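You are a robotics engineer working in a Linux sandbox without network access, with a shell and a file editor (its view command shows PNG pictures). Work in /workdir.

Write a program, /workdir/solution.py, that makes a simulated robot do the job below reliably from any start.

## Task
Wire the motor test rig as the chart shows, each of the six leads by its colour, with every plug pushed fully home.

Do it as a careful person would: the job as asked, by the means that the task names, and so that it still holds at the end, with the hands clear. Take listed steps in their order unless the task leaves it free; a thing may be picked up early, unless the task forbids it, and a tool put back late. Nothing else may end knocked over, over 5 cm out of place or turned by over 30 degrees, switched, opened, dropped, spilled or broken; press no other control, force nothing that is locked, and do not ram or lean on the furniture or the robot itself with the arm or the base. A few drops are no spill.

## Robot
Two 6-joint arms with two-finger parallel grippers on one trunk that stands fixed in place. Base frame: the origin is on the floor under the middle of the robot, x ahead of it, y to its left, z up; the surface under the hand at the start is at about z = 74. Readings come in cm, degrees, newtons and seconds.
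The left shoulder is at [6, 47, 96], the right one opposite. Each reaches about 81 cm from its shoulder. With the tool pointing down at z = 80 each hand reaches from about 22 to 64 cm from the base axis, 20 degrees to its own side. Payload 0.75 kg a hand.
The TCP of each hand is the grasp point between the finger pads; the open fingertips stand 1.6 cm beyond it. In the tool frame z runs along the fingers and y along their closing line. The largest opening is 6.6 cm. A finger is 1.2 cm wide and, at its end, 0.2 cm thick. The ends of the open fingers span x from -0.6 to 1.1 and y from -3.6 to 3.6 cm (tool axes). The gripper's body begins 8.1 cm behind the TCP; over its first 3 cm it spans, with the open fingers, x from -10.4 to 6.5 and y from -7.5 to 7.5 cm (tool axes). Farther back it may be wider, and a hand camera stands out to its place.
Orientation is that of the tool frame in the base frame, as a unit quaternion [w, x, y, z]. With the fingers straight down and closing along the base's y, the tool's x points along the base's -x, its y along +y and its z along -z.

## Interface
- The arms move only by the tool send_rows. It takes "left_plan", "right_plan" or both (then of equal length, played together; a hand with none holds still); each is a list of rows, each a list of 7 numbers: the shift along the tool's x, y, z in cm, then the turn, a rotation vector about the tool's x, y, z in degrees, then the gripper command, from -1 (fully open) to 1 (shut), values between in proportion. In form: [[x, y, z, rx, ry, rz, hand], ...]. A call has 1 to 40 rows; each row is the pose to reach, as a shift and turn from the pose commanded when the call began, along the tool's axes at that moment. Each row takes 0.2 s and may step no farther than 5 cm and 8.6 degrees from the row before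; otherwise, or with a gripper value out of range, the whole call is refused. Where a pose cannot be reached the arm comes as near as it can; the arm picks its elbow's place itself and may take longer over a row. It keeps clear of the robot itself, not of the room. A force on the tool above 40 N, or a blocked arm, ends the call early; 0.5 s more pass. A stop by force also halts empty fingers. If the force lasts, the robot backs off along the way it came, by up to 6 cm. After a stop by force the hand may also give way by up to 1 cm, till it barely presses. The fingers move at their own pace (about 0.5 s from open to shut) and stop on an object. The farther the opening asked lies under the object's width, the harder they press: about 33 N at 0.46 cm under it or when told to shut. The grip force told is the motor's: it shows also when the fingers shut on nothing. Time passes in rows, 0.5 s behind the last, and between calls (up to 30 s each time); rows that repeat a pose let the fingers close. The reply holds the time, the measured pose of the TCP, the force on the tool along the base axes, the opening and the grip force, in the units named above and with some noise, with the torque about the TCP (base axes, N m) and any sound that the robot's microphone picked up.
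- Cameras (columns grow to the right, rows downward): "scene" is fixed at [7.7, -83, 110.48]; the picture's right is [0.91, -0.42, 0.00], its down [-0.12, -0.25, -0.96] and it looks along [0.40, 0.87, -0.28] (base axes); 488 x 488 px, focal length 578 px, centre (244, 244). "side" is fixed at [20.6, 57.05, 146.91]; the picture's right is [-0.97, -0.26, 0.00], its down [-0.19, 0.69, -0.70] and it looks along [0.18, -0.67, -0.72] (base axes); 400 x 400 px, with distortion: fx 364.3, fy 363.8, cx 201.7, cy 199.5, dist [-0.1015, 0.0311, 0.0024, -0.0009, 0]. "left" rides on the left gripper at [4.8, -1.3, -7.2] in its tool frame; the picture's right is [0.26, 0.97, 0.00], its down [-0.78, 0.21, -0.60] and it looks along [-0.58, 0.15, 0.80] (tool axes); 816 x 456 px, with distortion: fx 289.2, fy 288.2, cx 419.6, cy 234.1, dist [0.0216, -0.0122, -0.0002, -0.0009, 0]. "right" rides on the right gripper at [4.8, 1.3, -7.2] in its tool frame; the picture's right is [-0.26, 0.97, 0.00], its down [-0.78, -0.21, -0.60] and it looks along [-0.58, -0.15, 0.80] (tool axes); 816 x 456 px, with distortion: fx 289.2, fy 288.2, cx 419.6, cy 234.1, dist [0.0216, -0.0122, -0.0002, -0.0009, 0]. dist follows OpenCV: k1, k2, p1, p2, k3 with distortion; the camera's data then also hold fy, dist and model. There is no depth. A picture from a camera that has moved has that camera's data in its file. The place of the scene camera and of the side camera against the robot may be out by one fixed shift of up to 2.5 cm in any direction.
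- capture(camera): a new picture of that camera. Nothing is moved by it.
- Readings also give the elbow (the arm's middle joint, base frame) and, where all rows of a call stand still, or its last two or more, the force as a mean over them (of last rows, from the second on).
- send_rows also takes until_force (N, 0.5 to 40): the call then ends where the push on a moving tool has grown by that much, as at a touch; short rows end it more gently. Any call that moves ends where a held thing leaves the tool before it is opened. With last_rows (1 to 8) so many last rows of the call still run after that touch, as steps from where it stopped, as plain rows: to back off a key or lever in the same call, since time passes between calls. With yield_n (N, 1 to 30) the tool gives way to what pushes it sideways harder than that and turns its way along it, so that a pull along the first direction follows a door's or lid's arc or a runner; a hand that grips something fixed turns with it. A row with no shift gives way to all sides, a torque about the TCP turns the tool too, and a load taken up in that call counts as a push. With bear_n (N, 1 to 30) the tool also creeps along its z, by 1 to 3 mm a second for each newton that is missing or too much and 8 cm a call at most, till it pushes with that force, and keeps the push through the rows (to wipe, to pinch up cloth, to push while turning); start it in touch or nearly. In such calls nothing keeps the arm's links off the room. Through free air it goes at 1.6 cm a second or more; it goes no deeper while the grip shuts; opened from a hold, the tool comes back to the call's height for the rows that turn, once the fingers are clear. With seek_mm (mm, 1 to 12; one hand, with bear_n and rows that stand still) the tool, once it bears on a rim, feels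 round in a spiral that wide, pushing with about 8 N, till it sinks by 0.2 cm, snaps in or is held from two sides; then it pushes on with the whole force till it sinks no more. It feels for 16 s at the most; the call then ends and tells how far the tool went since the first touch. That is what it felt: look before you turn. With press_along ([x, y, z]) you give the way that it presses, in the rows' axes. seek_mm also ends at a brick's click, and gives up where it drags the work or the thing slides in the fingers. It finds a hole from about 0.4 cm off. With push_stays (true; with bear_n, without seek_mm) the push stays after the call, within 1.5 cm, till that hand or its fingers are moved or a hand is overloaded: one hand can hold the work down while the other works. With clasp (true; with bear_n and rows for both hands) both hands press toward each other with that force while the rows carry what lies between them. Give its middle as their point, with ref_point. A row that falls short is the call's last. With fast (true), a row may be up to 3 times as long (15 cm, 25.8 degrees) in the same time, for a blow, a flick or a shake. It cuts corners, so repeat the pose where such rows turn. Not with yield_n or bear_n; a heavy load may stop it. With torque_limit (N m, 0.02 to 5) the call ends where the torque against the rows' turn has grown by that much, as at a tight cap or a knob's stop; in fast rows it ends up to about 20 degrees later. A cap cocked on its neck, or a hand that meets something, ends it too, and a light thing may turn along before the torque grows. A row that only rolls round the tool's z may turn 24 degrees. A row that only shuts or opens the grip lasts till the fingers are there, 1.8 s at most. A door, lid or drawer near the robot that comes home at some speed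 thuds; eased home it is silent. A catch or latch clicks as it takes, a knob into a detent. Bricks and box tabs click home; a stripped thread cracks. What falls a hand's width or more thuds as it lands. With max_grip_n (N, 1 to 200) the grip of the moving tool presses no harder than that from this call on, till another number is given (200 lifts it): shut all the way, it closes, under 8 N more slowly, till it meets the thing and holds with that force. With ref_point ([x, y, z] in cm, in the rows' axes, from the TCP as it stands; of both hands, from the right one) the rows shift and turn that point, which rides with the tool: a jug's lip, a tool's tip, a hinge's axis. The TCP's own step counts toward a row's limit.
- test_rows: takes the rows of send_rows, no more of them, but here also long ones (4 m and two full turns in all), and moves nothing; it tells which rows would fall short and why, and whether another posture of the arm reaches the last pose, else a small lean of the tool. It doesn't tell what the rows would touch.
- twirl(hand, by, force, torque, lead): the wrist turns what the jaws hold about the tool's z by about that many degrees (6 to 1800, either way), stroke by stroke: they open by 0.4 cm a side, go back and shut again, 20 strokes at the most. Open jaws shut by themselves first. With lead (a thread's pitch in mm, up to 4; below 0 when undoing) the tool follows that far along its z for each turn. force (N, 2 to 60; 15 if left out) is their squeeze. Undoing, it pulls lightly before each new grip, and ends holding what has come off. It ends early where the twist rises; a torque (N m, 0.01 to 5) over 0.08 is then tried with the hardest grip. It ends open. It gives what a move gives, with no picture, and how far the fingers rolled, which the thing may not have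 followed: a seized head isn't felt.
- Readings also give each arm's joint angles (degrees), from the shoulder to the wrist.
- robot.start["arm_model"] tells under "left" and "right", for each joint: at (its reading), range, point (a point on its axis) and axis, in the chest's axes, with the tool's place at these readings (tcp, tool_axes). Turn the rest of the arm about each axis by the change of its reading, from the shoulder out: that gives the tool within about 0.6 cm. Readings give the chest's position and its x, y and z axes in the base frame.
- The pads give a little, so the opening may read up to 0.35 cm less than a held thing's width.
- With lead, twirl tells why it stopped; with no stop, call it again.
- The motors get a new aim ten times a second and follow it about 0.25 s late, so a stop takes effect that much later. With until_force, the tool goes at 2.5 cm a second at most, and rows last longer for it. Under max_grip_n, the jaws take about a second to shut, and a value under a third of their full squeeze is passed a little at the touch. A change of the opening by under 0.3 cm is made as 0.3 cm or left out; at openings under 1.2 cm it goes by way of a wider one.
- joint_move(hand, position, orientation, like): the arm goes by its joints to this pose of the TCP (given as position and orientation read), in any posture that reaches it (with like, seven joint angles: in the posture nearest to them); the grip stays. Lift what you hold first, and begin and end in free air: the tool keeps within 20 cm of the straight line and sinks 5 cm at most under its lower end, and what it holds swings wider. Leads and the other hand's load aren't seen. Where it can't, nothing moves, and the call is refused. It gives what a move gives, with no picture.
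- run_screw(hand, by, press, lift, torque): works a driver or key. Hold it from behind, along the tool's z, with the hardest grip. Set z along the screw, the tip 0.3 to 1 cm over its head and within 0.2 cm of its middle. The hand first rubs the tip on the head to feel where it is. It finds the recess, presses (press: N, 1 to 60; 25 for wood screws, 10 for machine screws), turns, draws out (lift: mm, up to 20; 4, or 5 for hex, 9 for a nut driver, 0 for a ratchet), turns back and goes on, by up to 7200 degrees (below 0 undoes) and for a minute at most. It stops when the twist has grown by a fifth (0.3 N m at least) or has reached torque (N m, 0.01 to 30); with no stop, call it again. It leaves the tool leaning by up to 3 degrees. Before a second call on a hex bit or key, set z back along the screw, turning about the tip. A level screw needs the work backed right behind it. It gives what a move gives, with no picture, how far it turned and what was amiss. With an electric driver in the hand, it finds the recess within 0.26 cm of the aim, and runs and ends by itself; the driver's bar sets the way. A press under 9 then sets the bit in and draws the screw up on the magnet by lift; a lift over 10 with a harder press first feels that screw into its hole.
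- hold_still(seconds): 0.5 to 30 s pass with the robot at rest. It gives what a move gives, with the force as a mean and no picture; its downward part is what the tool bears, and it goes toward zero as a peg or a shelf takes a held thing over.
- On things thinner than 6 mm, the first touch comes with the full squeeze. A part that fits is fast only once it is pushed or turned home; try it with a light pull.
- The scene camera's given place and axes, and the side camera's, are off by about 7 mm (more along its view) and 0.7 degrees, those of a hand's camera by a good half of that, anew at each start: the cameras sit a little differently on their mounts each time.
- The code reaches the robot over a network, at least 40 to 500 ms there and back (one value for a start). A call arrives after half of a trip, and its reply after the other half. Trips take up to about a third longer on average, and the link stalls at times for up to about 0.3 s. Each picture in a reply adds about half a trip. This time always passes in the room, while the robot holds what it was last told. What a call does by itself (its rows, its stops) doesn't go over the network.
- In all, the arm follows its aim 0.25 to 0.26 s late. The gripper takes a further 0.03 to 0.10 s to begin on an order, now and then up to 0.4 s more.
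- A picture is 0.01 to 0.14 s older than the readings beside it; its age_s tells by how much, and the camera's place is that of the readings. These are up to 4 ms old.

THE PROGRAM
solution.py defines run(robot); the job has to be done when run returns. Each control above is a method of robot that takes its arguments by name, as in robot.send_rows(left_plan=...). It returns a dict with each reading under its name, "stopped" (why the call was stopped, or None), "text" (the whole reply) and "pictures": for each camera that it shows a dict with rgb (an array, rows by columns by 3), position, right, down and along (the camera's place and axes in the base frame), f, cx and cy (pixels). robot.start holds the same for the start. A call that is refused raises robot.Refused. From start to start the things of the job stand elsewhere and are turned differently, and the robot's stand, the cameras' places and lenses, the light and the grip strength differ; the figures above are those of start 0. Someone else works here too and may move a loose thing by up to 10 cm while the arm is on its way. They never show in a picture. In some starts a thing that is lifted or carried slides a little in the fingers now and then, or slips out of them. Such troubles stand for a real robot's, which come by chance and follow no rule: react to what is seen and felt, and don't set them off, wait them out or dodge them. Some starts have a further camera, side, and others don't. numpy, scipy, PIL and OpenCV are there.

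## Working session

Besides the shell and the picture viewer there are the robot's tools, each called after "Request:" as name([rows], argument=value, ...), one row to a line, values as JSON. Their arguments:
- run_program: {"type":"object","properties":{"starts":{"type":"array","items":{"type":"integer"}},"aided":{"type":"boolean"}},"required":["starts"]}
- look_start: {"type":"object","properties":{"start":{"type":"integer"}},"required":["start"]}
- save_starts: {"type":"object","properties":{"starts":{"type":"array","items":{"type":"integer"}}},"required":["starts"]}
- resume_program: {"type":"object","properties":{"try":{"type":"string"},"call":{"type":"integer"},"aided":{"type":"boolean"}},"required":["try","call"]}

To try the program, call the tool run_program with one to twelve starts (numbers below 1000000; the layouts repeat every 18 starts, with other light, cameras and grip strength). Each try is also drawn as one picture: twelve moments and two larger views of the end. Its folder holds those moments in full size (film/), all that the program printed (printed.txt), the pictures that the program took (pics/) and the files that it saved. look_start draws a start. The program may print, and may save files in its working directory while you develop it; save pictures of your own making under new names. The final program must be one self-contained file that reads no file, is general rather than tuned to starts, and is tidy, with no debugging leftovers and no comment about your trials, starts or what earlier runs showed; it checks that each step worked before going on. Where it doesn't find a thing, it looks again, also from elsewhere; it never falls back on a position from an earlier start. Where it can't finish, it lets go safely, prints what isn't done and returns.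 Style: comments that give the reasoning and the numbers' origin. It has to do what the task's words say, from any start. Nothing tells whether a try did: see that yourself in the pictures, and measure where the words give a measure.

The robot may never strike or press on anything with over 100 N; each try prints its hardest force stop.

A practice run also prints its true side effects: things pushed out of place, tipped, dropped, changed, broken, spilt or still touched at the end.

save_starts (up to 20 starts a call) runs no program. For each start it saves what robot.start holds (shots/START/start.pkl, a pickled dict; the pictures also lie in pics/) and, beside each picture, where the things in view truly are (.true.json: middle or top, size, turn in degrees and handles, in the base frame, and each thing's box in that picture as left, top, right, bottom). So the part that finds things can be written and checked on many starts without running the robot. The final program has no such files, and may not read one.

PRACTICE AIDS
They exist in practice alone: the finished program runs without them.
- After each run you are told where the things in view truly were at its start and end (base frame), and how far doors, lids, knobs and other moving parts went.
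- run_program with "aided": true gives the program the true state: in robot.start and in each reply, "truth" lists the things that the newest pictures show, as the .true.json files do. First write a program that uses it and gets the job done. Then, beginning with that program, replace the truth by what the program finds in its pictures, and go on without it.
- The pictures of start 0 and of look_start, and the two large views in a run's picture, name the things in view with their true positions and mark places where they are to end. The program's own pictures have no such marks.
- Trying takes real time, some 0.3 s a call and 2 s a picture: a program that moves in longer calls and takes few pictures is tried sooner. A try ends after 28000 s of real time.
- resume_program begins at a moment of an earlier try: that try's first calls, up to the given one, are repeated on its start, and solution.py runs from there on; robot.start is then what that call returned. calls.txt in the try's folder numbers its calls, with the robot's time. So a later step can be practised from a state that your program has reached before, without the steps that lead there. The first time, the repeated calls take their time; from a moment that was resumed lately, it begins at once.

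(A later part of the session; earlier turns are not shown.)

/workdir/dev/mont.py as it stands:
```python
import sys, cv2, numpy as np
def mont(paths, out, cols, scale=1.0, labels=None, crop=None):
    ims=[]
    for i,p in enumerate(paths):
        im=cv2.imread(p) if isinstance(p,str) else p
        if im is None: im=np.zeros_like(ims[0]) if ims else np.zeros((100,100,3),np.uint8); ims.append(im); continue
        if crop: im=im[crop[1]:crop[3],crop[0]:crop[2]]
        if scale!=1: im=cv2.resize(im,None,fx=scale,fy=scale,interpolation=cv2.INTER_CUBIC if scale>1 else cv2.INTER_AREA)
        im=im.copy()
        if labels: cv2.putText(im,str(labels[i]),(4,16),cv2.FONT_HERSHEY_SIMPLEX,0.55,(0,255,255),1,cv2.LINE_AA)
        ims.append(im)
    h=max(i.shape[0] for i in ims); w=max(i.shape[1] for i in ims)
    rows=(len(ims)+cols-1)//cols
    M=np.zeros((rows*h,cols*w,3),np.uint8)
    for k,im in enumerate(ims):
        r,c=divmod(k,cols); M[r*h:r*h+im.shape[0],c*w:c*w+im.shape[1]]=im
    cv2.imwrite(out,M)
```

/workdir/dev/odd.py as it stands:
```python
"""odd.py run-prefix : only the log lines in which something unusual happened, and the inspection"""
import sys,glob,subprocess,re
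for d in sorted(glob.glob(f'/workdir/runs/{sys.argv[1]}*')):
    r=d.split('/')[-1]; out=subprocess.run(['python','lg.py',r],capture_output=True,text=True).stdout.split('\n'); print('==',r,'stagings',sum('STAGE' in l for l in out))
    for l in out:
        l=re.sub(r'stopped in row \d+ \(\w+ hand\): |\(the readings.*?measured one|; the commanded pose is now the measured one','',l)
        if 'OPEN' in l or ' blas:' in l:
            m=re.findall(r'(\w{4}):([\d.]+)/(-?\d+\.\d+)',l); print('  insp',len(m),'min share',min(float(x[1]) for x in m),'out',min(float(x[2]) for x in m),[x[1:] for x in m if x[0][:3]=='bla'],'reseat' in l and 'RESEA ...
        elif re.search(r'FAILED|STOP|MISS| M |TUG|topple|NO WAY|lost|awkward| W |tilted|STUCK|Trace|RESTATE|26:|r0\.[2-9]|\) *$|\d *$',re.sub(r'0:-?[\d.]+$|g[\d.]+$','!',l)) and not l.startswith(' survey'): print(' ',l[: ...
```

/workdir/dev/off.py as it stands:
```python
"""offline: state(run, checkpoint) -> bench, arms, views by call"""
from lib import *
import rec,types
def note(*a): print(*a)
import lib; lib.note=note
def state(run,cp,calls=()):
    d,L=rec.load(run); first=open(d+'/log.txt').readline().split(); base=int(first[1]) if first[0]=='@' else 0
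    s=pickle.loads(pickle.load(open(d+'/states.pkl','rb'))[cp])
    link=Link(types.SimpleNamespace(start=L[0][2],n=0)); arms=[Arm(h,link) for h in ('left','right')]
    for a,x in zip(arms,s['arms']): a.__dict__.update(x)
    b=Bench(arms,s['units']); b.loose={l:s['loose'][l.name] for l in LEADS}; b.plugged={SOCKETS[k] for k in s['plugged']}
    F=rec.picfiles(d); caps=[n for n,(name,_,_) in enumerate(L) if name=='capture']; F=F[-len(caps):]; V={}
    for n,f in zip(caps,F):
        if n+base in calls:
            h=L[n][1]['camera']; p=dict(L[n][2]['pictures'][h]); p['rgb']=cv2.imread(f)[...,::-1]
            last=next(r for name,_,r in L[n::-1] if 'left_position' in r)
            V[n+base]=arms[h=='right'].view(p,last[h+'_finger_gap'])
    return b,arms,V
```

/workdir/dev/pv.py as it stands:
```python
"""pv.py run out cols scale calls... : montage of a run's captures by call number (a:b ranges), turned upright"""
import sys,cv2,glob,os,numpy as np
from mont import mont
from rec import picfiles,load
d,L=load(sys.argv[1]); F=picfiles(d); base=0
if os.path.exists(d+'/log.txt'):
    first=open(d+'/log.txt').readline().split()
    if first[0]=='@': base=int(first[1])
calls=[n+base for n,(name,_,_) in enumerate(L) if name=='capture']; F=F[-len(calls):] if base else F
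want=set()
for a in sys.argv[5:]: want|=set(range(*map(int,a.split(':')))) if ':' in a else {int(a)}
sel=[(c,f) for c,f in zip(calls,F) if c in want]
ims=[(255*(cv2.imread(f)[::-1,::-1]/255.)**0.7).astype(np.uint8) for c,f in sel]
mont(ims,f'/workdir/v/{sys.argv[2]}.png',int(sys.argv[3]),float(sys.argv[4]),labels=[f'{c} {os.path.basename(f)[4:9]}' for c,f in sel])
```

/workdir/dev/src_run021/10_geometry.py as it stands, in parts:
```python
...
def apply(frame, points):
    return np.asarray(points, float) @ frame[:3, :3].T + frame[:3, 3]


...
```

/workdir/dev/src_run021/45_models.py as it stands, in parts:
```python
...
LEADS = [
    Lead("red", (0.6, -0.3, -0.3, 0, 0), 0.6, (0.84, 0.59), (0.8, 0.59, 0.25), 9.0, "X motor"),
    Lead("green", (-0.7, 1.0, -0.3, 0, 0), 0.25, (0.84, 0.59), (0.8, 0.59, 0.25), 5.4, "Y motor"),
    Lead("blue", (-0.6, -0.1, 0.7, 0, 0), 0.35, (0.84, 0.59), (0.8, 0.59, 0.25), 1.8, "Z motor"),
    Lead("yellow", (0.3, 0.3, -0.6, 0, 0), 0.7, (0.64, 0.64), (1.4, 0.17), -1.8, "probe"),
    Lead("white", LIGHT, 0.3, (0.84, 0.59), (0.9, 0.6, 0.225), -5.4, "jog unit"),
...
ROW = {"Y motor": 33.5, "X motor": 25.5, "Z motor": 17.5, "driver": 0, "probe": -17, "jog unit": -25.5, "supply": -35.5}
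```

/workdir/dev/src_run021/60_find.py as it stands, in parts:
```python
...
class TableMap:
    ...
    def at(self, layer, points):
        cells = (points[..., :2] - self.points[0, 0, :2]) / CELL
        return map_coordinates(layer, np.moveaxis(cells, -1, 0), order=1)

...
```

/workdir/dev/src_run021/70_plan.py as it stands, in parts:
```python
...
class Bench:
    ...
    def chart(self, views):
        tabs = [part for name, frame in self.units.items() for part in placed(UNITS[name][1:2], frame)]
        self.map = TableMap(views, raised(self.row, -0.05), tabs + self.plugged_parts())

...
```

```bash
cd /workdir/dev; export OMP_NUM_THREADS=1; cp -r src src_run021; python odd.py 021 | cut -c1-330
```

```text
== 021_start56 stagings 2
  @201 green1(43,-7 -70°) | driver R30 skew12 o3.0 | h0.87^10 tilted 20... g1.6 i0.64 a0.64 s0.85 A.... 8:0.59 14:1.02*
  @290 white2(46,-25 31°) | driver R20 | h0.85. g1.58 i0.44 a0.46 s0.83 A.. 8:0.24 14:0.4 W A.... 8:0.34 14:0.76*
  insp 12 min share 0.61 out -0.05 [('0.61', '0.01'), ('0.77', '-0.04')]  OPEN [] t 723.4 call 390 real 875 cpu 36 
== 021_start57 stagings 3
  @207 green1(38,-7 -92°) | driver R25 | h0.84..... g2.69 FAILED pick
  @220 green1(38,-7 -92°) | driver R25 r0.3 | h0.8.. d0.23 g1.57 i0.69 a0.69 s0.85 A... 8:0.37 14:0.93*
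  insp 12 min share 0.63 out -0.03 [('0.63', '0.03'), ('0.69', '0.03')]  OPEN [] t 684.3 call 429 real 920 cpu 38 
== 021_start63 stagings 4
  @135 red1(43,-3 -54°) | driver R25 skew12 o3.0 | h0.85..... g1.6 i0.3 AGAIN0.97(-0.11,-0.0,-33.04) awkward -6.075500456507456 [37.75 75.72 11.24  5.01 99.36 39.56] False FAILED insert
  @226 green1(44,-7 -66°) | driver R30 skew12 o3.0 | h0.82^8 tilted 22.... g1.6 i0.69 a0.69 s0.79 A..... 8:0.2 14:0.94*
  @275 yellow1(46,-26 -39°) | probe R30 o2.3 | h0.81..... g2.3 FAILED pick
  @311 white1(50,-38 25°)(47,-33 25°) | jog unit R20 | h0.91.... g1.58 i0.59 a0.6 s0.8 A..... 8:0.1 14:0.38 W A..... 8:0.13 14:0.43 W i0.45 AGAIN0.83(-0.37,0.56,-22.04) awkward 10.330332442596784 [ 7.04 42.06 79.15  0.59 60.12  6.67] False FAILED insert
  @355 white2(50,-38 20°)(50,-31 17°) | jog unit R20 | h0.85. g1.58 i0.61 a0.69 s0.74 A..... 8:0.24 14:0.5 W A.. 8:0.05 14:0.26 W i0.86 awkward 11.358664343692368 [ 7.35 40.07 82.56 -0.23 56.1   7.42] False FAILED insert
  @456 white1(49,-28 78°) | driver R25 b1.0 skew-12 o3.0 | h0.72^9 tilted 16. d0.22 g1.6 i0.57 a0.58 s0.79 A... 8:0.41 14:0.8*
  insp 12 min share 0.7 out -0.17 [('0.7', '0.01'), ('0.78', '-0.03')]  OPEN [] t 893.0 call 552 real 1155 cpu 47 
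== 021_start64 stagings 2
  insp 12 min share 0.75 out -0.05 [('0.75', '0.01'), ('0.78', '-0.02')]  OPEN [] t 637.4 call 381 real 799 cpu 34 
== 021_start67 stagings 3
  @97 red1(37,9 27°)(40,4 28°) | X motor L30 r0.39 | h0.84.... g1.57 i0.33 AGAIN0.59(0.02,0.51,4.09) a0.59 s0.86 A... 8:0.26 14:0.71*
  @324 white1(46,-21 38°) | driver R20 | h0.8..... g1.57 i0.43 a0.45 s0.82 A... 8:0.35 14:0.75 20:0.75 26:0.82 STOP 351 the force on the tool passed its limit at 44 N  32:1.19*
  insp 12 min share 0.53 out -0.08 [('0.53', '-0.07'), ('0.73', '-0.08')]  OPEN [] t 801.3 call 427 real 962 cpu 42 
== 021_start69 stagings 4
  @85 blue1(44,-4 -23°) | Z motor L35 r0.6 | h0.79... g1.65 i0.57 a0.59 s0.78 A... 8:0.2 14:0.58*
  @199 green1(41,15 -62°) | L20  STAGE [37.31 -9.17] -90 | h0.96..... g2.7 FAILED pick
  @285 yellow28
  @440 yellow28
  insp 12 min share 0.04 out -0.39 [('0.64', '0.0'), ('0.67', '-0.04')]  
  @531 yellow28
  insp 12 min share 0.05 out -0.39 [('0.61', '0.02'), ('0.72', '-0.03')]  
  @623 yellow28
  insp 12 min share 0.04 out -0.38 [('0.61', '0.04'), ('0.76', '-0.08')]  OPEN [('yellow', 'probe')] t 1284.6 call 716 real 1424 cpu 144 
== 021_start72 stagings 2
  @155 green1(43,22 -3°)(43,28 -4°) | Y motor L20 | h0.91. d0.26 g1.59 i0.7 a0.69 s0.84 A.... 8:0.64 14:0.94 20:1.01 26:1.34*
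  @233 yellow1(50,-6 -65°) | TUG L10 b11.1 o1.6 covered |.. g0.06 FAILED pick
  @247 yellow1(50,-6 -65°) | TUG L10 b11.6 o1.6 covered |.. g0.06 FAILED pick
  @259 yellow1(49,-6 -65°) | TUG L10 b12.1 o1.6 covered |... g0.12
  @273 yellow4(49,6 4°) | TUG L10 b9.1 o1.6 r0.02 covered |.... d0.24 g0.22
  @313 yellow1(42,-0 -2°) | driver R45 o2.3 | h0.6^9 tilted 26. g1.19 i0.56 a0.56 s0.86 A.. 8:0.74 14:1.32 20:1.55*
  insp 12 min share 0.66 out -0.2 [('0.66', '-0.0'), ('0.79', '-0.03')]  OPEN [] t 764.3 call 451 real 1149 cpu 53 
== 021_start74 stagings 2
  @130 red1(50,-2 -32°) | driver R40 skew24 o3.5 | h0.79^8 tilted 32... g1.58 i0.63 a0.61 s0.86 A..... 8:0.29 14:0.9*
  @200 green1(43,-6 -67°) | driver R30 skew12 o3.0 | h0.79^8 tilted 22..... g1.61 i0.68 a0.68 s0.88 A... 8:0.55 14:0.94*
  @297 white3(47,-25 28° r-90).. d0.71 topple right 10 1.0 [-0.01 -0.36 -0.05  0.71 -0.11  0.09]
  insp 12 min share 0.59 out -0.04 [('0.59', '0.02'), ('0.7', '0.01')]  OPEN [] t 608.8 call 398 real 815 cpu 41 
== 021_start75 stagings 3
  insp 12 min share 0.52 out -0.14 [('0.62', '0.01'), ('0.52', '0.07')]  OPEN [] t 733.2 call 416 real 910 cpu 38 
== 021_start78 stagings 4
  @256 white1(45,-33 8° r-86)(45,-38 -12° r63)
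  @301 white2(44,-32 15°)(45,-36 -17°) | driver R15 o2.3 r0.23 | h0.74... g1.57 i0.51 AGAIN0.76(0.09,0.32,-11.86) awkward 14.01864846729299 [27.41 35.78 90.79 -4.64 46.92 31.02] False FAILED insert
  @323 white2(45,-32 15°)(47,-37 3°) | driver R15 o2.3 | h0.91^7 tilted 13. g1.57 i0.69 a0.64 s0.84 A.. 8:0.45 14:0.98*
  @347 white1(48,-36 -9° r-60) | R10 b4.1 o1.3 r0.74 covered STAGE [ 45.21 -41.19] -30 | h0.6.. d0.26 g0.06 FAILED pick
  @357 white1(48,-36 -17°) | TUG R10 b10.1 o1.6 r0.73 covered |. d0.30 g0.38 STOP 365 the arm was blocked
  @367 white1(48,-36 -15°) | TUG R10 b9.6 o1.6 r0.73 covered |.... g0.29 STOP 377 the force on the tool passed its limit at 40 N 
  @379 white1(48,-37 -20°) | TUG R10 b9.6 o1.6 r0.74 covered |... d0.29 g0.7
  @390 white1(45,-36 -26°) | jog unit R20 b2.0 o2.3 r1.31 | h0.68.. g1.6 i0.46 a0.46 s0.75 A.. 8:0.34 14:0.5 20:0.6 STOP 412 the force on the tool passed its limit at 40 N  26:0.79 STOP 413 the force on the tool passed its limit at 40 N  32:1.48*
  insp 12 min share 0.07 out -0.2 [('0.31', '-0.0'), ('0.07', '-0.2')]  
  @441 black4(43,-31 44°) | R10 b4.1 o1.3 r0.22 covered STAGE [ 42.27 -26.18] 8 | h0.58.. g0.45
  @495 black28
  insp 12 min share 0.62 out -0.14 [('0.62', '-0.03'), ('0.8', '0.03')]  OPEN [] t 918.8 call 579 real 1302 cpu 89 
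== 021_start81 stagings 3
  @166 green1(41,12 25°)(39,17 25°) | Y motor L30 | h0.83... g1.58 i0.64 a0.64 s0.82 A.... 8:0.19 14:0.44 W A..... 8:0.27 14:0.47 W i0.66 a0.66 s0.64 A..... 8:0.5 14:0.93*
  @235 green1(44,-7 -62°) | driver R30 skew12 o3.0 | h0.83^7 tilted 28..... g2.98 FAILED pick
  insp 12 min share 0.6 out -0.11 [('0.6', '-0.01'), ('0.78', '-0.03')]  OPEN [] t 776.0 call 466 real 970 cpu 44 
== 021_start85 stagings 2
  @92 red1(37,9 27°)(40,4 28°) | X motor L30 b1.0 r0.27 | h0.83... g1.65 i0.55 a0.54 s0.7 A.. 8:0.33 14:0.51 20:0.57 STOP 114 the force on the tool passed its limit at 40 N  26:0.57 STOP 115 the force on the tool passed its limit at 43 N  32:0.74*
  @156 green3(54,20 107°) NO WAY green
  @317 green3(54,20 107°) NO WAY green
  insp 12 min share 0.0 out -0.03 [('0.59', '-0.02'), ('0.75', '0.0')]  
  @354 green3(54,20 106°) NO WAY green
  insp 12 min share 0.0 out -0.04 [('0.6', '-0.01'), ('0.75', '0.03')]  
  @390 green3(54,20 106°) NO WAY green
  insp 12 min share 0.0 out -0.05 [('0.53', '-0.01'), ('0.76', '-0.0')]  OPEN [('green', 'driver'), ('green', 'Y motor')] t 637.0 call 427 real 846 cpu 68 
```

```bash
cd /workdir/dev; export OMP_NUM_THREADS=1; python lg.py 021_start69 0 300 | cut -c1-300; python lg.py 021_start85 0 170 | cut -c1-300; python pv.py 021_start69 a 3 0.62 256:292; python pv.py 021_start85 b 3 0.62 92:110 116:123 156:164
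```

```text
 survey [True, True] [ 56.81 -10.24  74.  ] [-0.38 -0.23  0.25  1.97 -1.84 -0.75] [ 0.12  0.02  0.02 -1.24 -0.53 -1.12]
@47 blue1(41,-10 -25°)(44,-4 -25°) | R10 b3.6 o1.7 STAGE [ 40.29 -15.18] -38 | h0.92.. g0.57
@60 blue2(40,-15 -35°)(44,-4 -25°) | driver R35 | h0.84.. g1.59 i0.62 a0.61 s0.87 A... 8:0.35 14:0.94*
@85 blue1(44,-4 -23°) | Z motor L35 r0.6 | h0.79... g1.65 i0.57 a0.59 s0.78 A... 8:0.2 14:0.58*
@109 red1(48,3 -7°)(49,9 -7°) | X motor L30 | h0.84.... g1.59 i0.66 a0.65 s0.85 A... 8:0.47 14:0.92*
@133 red1(49,3 -25°) | L40  STAGE [ 46.3 -12.2] -58 | h0.81.. d0.26 g1.59
@150 red1(46,-11 -64°) | driver R40 skew12 o3.0 | h0.84.. g1.59 i0.58 a0.61 s0.88 A... 8:0.55 14:1.08*
@174 green1(42,22 -20°)(40,17 -19°) | Y motor L20 | h0.95... g1.59 i0.74 a0.74 s0.8 A.... 8:0.39 14:0.99*
@199 green1(41,15 -62°) | L20  STAGE [37.31 -9.17] -90 | h0.96..... g2.7 FAILED pick
@214 green1(41,15 -62°) | L20 b1.0 covered STAGE [38.81 -9.18] -89 | h0.96. g1.59
@232 green1(39,-8 -91°) | driver R25 | h0.87.. g1.59 i0.65 a0.66 s0.83 A.... 8:0.53 14:1.01*
@257 yellow3(50,-12 -51°) | driver R30 o2.3 | h0.77..... g1.2 i0.57 a0.57 s0.87 A.. 8:0.67 14:1.49*
@285 yellow28
 survey [True, True] [55.67 -9.9  73.4 ] [-0.12  0.54  0.22  0.41  1.68  0.21] [ 0.57  0.49  0.21 -1.14  1.04 -0.62]
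@47 blue1(45,-5 -23°)(47,-0 -22°) | driver R35 | h0.81.. g1.58 i0.58 a0.59 s0.82 A... 8:0.45 14:0.88*
@69 blue1(48,0 9°) | Z motor L35 | h0.77.. g1.58 i0.59 a0.59 s0.83 A... 8:0.45 14:0.91*
@92 red1(37,9 27°)(40,4 28°) | X motor L30 b1.0 r0.27 | h0.83... g1.65 i0.55 a0.54 s0.7 A.. 8:0.33 14:0.51 20:0.57 STOP 114 stopped in row 7 (left hand): the force on the tool passed its limit at 40 N (the readings are from after the stop); the commanded pose is now the measured one 26:0.57 STOP 115
@117 red1(41,3 -57°) | L20  STAGE [45.17 -4.92] -46 | h0.78.. g1.58
@134 red1(45,-4 -55°) | driver R40 skew24 o3.5 | h0.85.. g1.58 i0.49 a0.55 s0.87 A. 8:0.2 14:0.8*
@156 green3(54,20 107°) NO WAY green
@167 yellow1(48,-15 -2°)(49,-9 -2°) | probe R30 o2.3 | h0.74.. g1.19 i0.49 a0.49 s0.82 A. 8:0.58 14:1.33 20:1.57*
```

View /workdir/v/a.png

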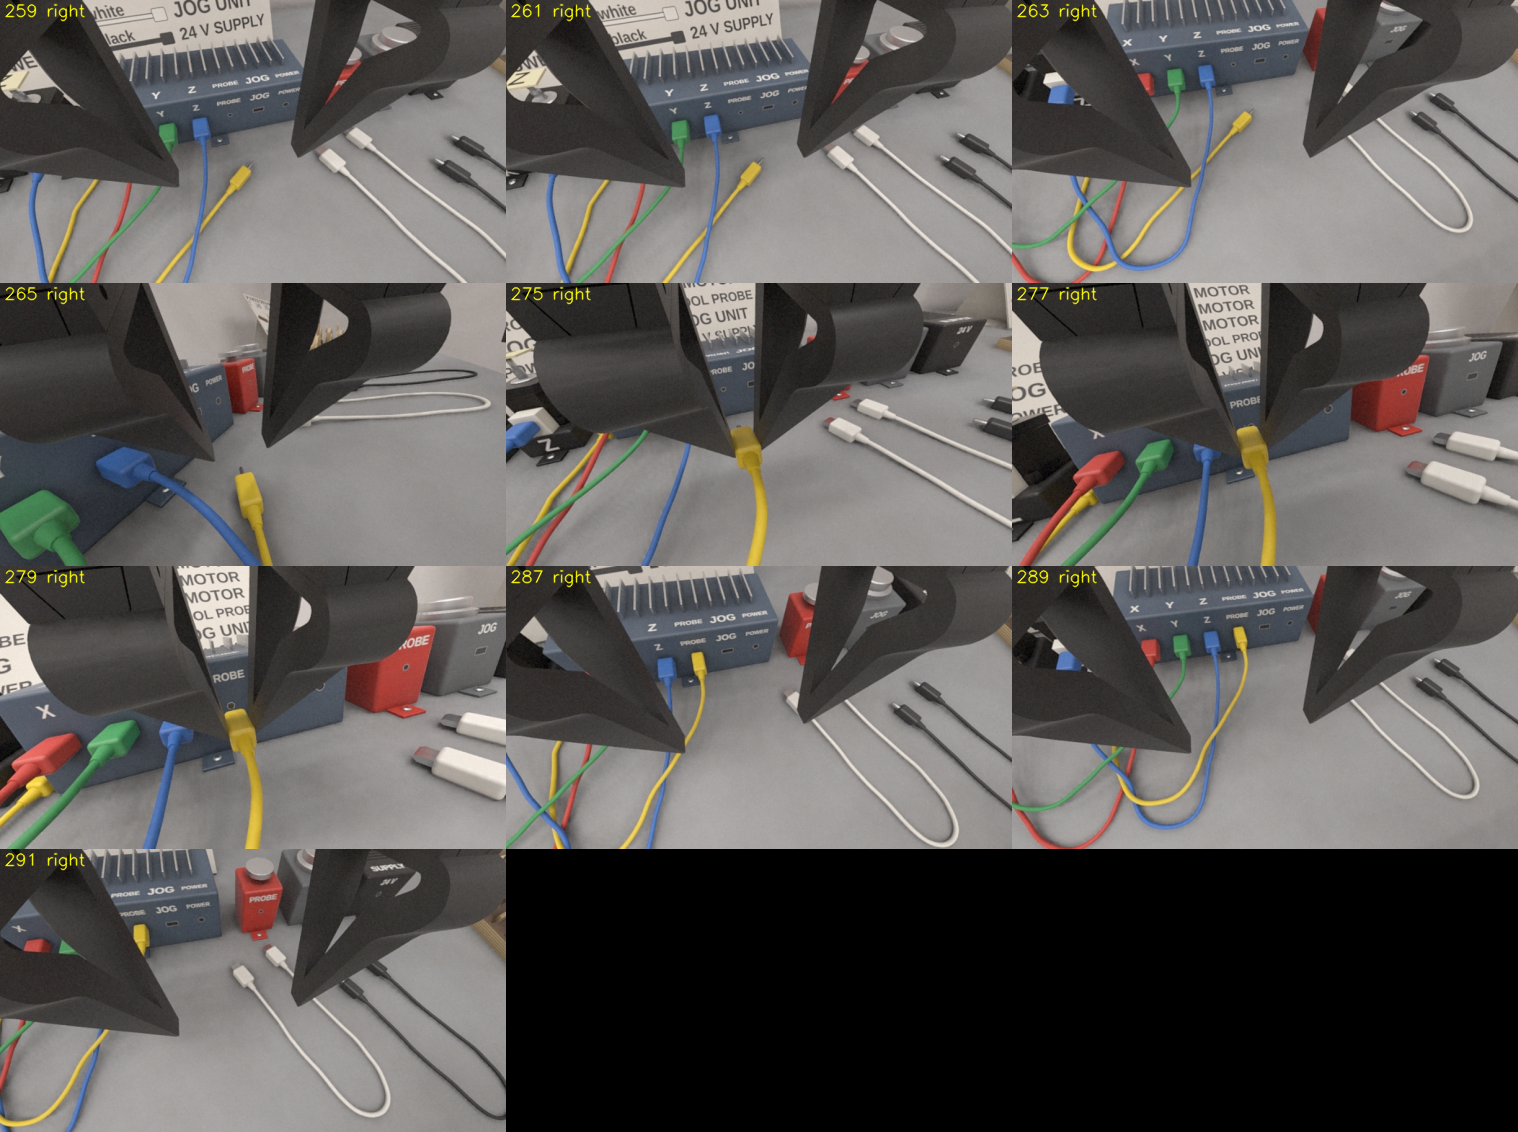

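View /workdir/v/b.png

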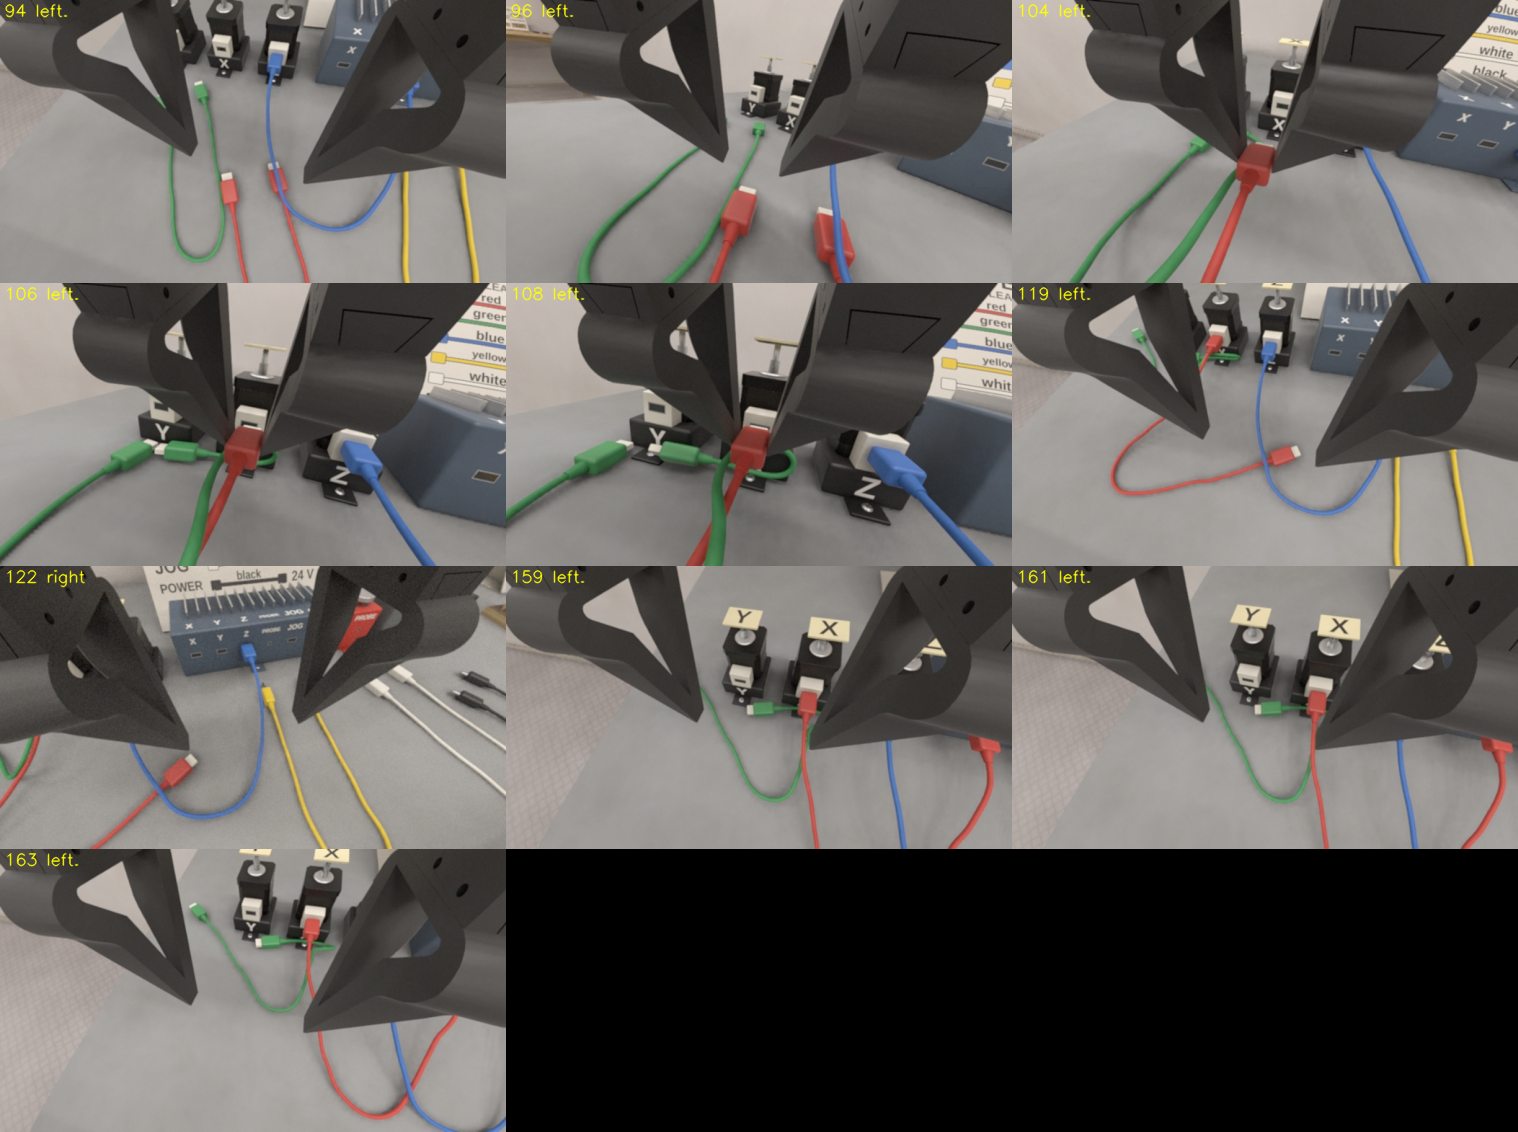

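```bash
cd /workdir/dev; export OMP_NUM_THREADS=1; python - <<'E'
import glob,re,collections
H=collections.Counter(); odd=[]
for d in sorted(glob.glob('/workdir/runs/02*')+glob.glob('/workdir/runs/01[5-9]*')):
    t=open(d+'/log.txt').read()
    for m in re.finditer(r'(\w+) -> (.*?) back ([\d.]+).*?risk ([\d.]+).*?call (\d+)\n(?:  .*\n)*?  shut ([\d.]+)',t):
        if float(m[3])<2.6 and float(m[6])<2:
            H[float(m[6])]+=1
            if float(m[4])>0.1 or 1.62<float(m[6]) or 1.22<float(m[6])<1.5: odd.append((d[-11:],m[5],m[1],m[4],m[6]))
print(sorted(H.items()))
for o in odd: print(*o,end=' | ')
E
cat > ly1.py <<'E'
from off import *
import glob,functools
rec.load=functools.lru_cache(2)(rec.load)
runs={}
for d in sorted(glob.glob('/workdir/runs/02*')+glob.glob('/workdir/runs/016*')): runs[int(d.split('start')[1])%18]=d.split('/')[-1]
COL=[(0,0,255),(0,160,0),(255,80,0),(0,200,230),(200,120,200),(0,0,0)]; ims=[]; keep={}
for k in range(18):
    b,arms,V=state(runs[k],47,range(48)); b.chart(list(V.values())); m=b.map
    S=6; y,x=np.meshgrid(np.arange(46,-46,-1/S),np.arange(2,-33,-1/S)); P=apply(b.row,np.stack([x,y,0*x],-1))
    im=np.full((*x.shape,3),235.)
    for l,c in zip(LEADS,COL): a=m.at(m.solid[l],P)[...,None]; im=im*(1-a)+a*np.array(c)
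    im=im.astype(np.uint8); px=lambda d,a:(int((46-a)*S),int((2-d)*S))
    for l,c in zip(LEADS,COL):
        a0,a1=l.port,ROW[l.device]; h=abs(a1-a0)/2; t=np.linspace(0,np.pi,40)
        deep=np.sqrt(2*(37/np.pi)**2-h*h) if h<14 else 9.5
        pts=[px(0,a0)]+[px(-3.6-deep*np.sin(u),(a0+a1)/2+(a0-a1)/2*np.cos(u)) for u in t]+[px(0,a1)]
        cv2.polylines(im,[np.array(pts)],False,c,1,cv2.LINE_AA)
    ims.append(im); m.views=[]; keep[k]=(runs[k],b.units,{l.name:p for l,p in b.loose.items()},m.points,m.weight,{l.name:m.colour[l] for l in LEADS},{l.name:m.solid[l] for l in LEADS})
pickle.dump(keep,open('cache/layouts.pkl','wb'))
mont(ims,'/workdir/v/a.png',3,1.0,labels=[str(k) for k in range(18)])
E
python ly1.py
```

```text
[(0.31, 1), (1.1, 1), (1.17, 8), (1.18, 69), (1.19, 55), (1.2, 20), (1.21, 2), (1.22, 4), (1.56, 10), (1.57, 55), (1.58, 130), (1.59, 91), (1.6, 105), (1.61, 8), (1.62, 3), (1.63, 1), (1.64, 1), (1.65, 2), (1.81, 1), (1.88, 1)]
015_start21 248 red 0.13 1.6 | 015_start21 264 red 0.11 1.6 | 015_start21 629 red 0.19 1.1 | 015_start21 640 red 0.16 1.58 | 015_start21 655 red 0.18 1.58 | 015_start21 676 red 0.14 1.58 | 015_start21 689 red 0.17 1.6 | 015_start21 703 red 0.12 1.6 | 015_start21 716 red 0.1 1.81 | 015_start24 555 white 0.11 1.6 | 015_start24 664 white 0.0 1.88 | 015_start31 716 white 0.4 1.58 | 016_start33 85 blue 0.69 1.64 | 016_start33 369 white 0.59 1.61 | 016_start39 276 green 0.11 1.6 | 016_start49 105 red 0.34 1.6 | 018_start36 569 red 0.12 1.56 | 020_start60 320 white 0.37 1.6 | 020_start62 161 green 0.0 1.63 | 021_start57 223 green 0.3 1.57 | 021_start67 99 red 0.39 1.57 | 021_start69 87 blue 0.6 1.65 | 021_start75 209 green 0.18 1.6 | 021_start78 305 white 0.23 1.57 | 021_start78 393 white 1.31 1.6 | 021_start85 94 red 0.27 1.65 | 
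```

View /workdir/v/a.png

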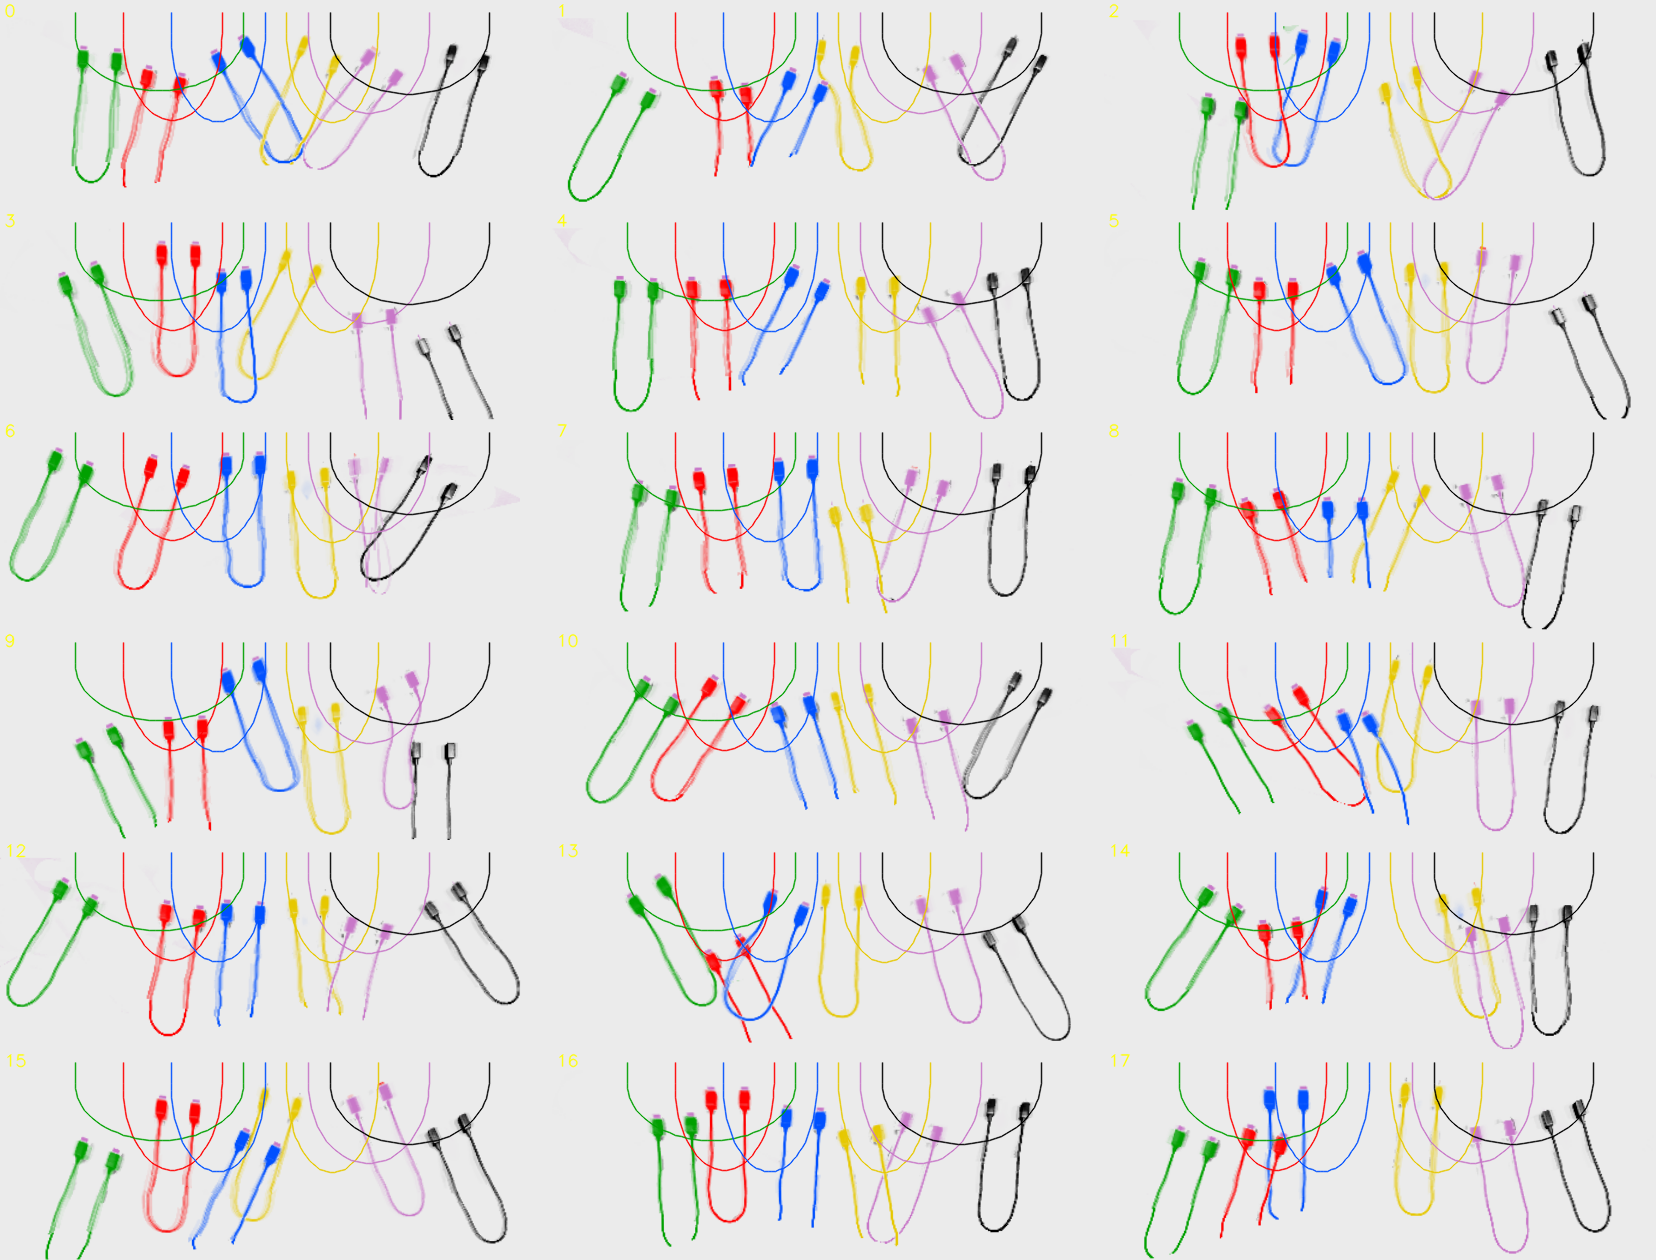

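```bash
cd /workdir/dev; export OMP_NUM_THREADS=1; python lg.py 021_start72 0 460 | cut -c1-330; ls ../runs/021_start72/film | tail -5; python pv.py 021_start72 a 3 0.62 49:52 70:76 92:98 114:118 134:138 155:159 180:184 204:211 233:238 273:280 313:318 336:340
```

```text
 survey [True, True] [51.7  -4.3  73.89] [ 0.42  0.55 -0.44 -3.61  1.65 -4.51] [ 2.31  0.49 -0.52 -3.86 -2.41 -3.7 ]
@47 blue1(43,5 27°)(46,1 34°) | Z motor L30 | h0.84. g1.59 i0.6 a0.61 s0.82 A.... 8:0.6 14:1.03*
@69 blue1(49,2 29°) | driver R30 | h0.84.. d0.26 g1.58 i0.68 a0.68 s0.83 A... 8:0.24 14:0.84*
@92 red1(40,17 -12°)(39,12 -13°) | X motor L30 | h0.82.. g1.59 i0.64 a0.62 s0.82 A.. 8:0.53 14:0.95*
@114 red1(40,11 -32°) | L10 b3.6 o1.7 covered STAGE [42.42 15.58] -12 | h0.82..... g0.53
@131 red1(42,15 -28°) | driver L35 skew12 o3.0 | h0.81.. g1.59 i0.56 a0.6 s0.81 A.... 8:0.24 14:0.82*
@155 green1(43,22 -3°)(43,28 -4°) | Y motor L20 | h0.91. d0.26 g1.59 i0.7 a0.69 s0.84 A.... 8:0.64 14:0.94 20:1.01 26:1.34*
@179 green1(43,22 -8°) | driver L30 | h0.8... g1.59 i0.63 a0.61 s0.73 A..... 8:0.45 14:0.99*
@204 yellow3(44,-6 -65°)(38,-11 -82°) | probe R30 o2.3 r0.01 | h0.76.. g1.19 i0.6 a0.57 s0.79 A..... 8:0.87 14:1.51*
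@233 yellow1(50,-6 -65°) | TUG L10 b11.1 o1.6 covered |.. g0.06 FAILED pick
@247 yellow1(50,-6 -65°) | TUG L10 b11.6 o1.6 covered |.. g0.06 FAILED pick
@259 yellow1(49,-6 -65°) | TUG L10 b12.1 o1.6 covered |... g0.12
@273 yellow4(49,6 4°) | TUG L10 b9.1 o1.6 r0.02 covered |.... d0.24 g0.22
@294 yellow2(42,6 10°) | L0 b3.6 o1.7 r0.01 covered STAGE [41.11 2.56] 53 | h0.64.... g0.55
@313 yellow1(42,-0 -2°) | driver R45 o2.3 | h0.6^9 tilted 26. g1.19 i0.56 a0.56 s0.86 A.. 8:0.74 14:1.32 20:1.55*
@337 white1(44,-20 -35°)(41,-24 -35°) | jog unit R30 | h0.81.... g1.59 i0.43 AGAIN0.54(0.09,0.11,-3.35) a0.56 s0.78 A.... 8:0.4 14:0.88*
@362 white1(45,-20 26°) | driver R20 b2.0 covered | h0.85... g1.59 i0.56 a0.58 s0.85 A. 8:0.31 14:0.66 20:0.97*
@385 black1(45,-33 -16°)(44,-39 -17°) | driver R30 o2.3 | h0.77. g1.19 i0.55 AGAIN0.67(0.15,0.0,-4.04) a0.63 s0.84 A.. 8:0.63 14:1.1*
@405 black1(44,-38 -50°) | supply R20 o2.3 | h0.89. d0.24 g1.19 i0.61 a0.51 s0.94 A.. 8:0.49 14:0.95*
@425 s0.84 blas:0.66/-0.0 s0.76 whij:0.87/-0.02 s0.79 yelp:0.95/-0.02 s0.68 blad:0.79/-0.03 s0.63 whid:0.85/-0.05 s0.58 yeld:0.95/-0.01 s0.84 blud:0.97/-0.06 s0.74 gred:0.92/-0.2 s0.66 redd:0.97/-0.05 s0.67 bluZ:0.87/-0.11 s0.7 redX:0.9/-0.05 s0.69 greY:0.85/-0.09 OPEN [] t 764.3 call 451 real 1149 cpu 53 
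07_326s.png
08_407s.png
09_568s.png
10_669s.png
11_764s.png
```

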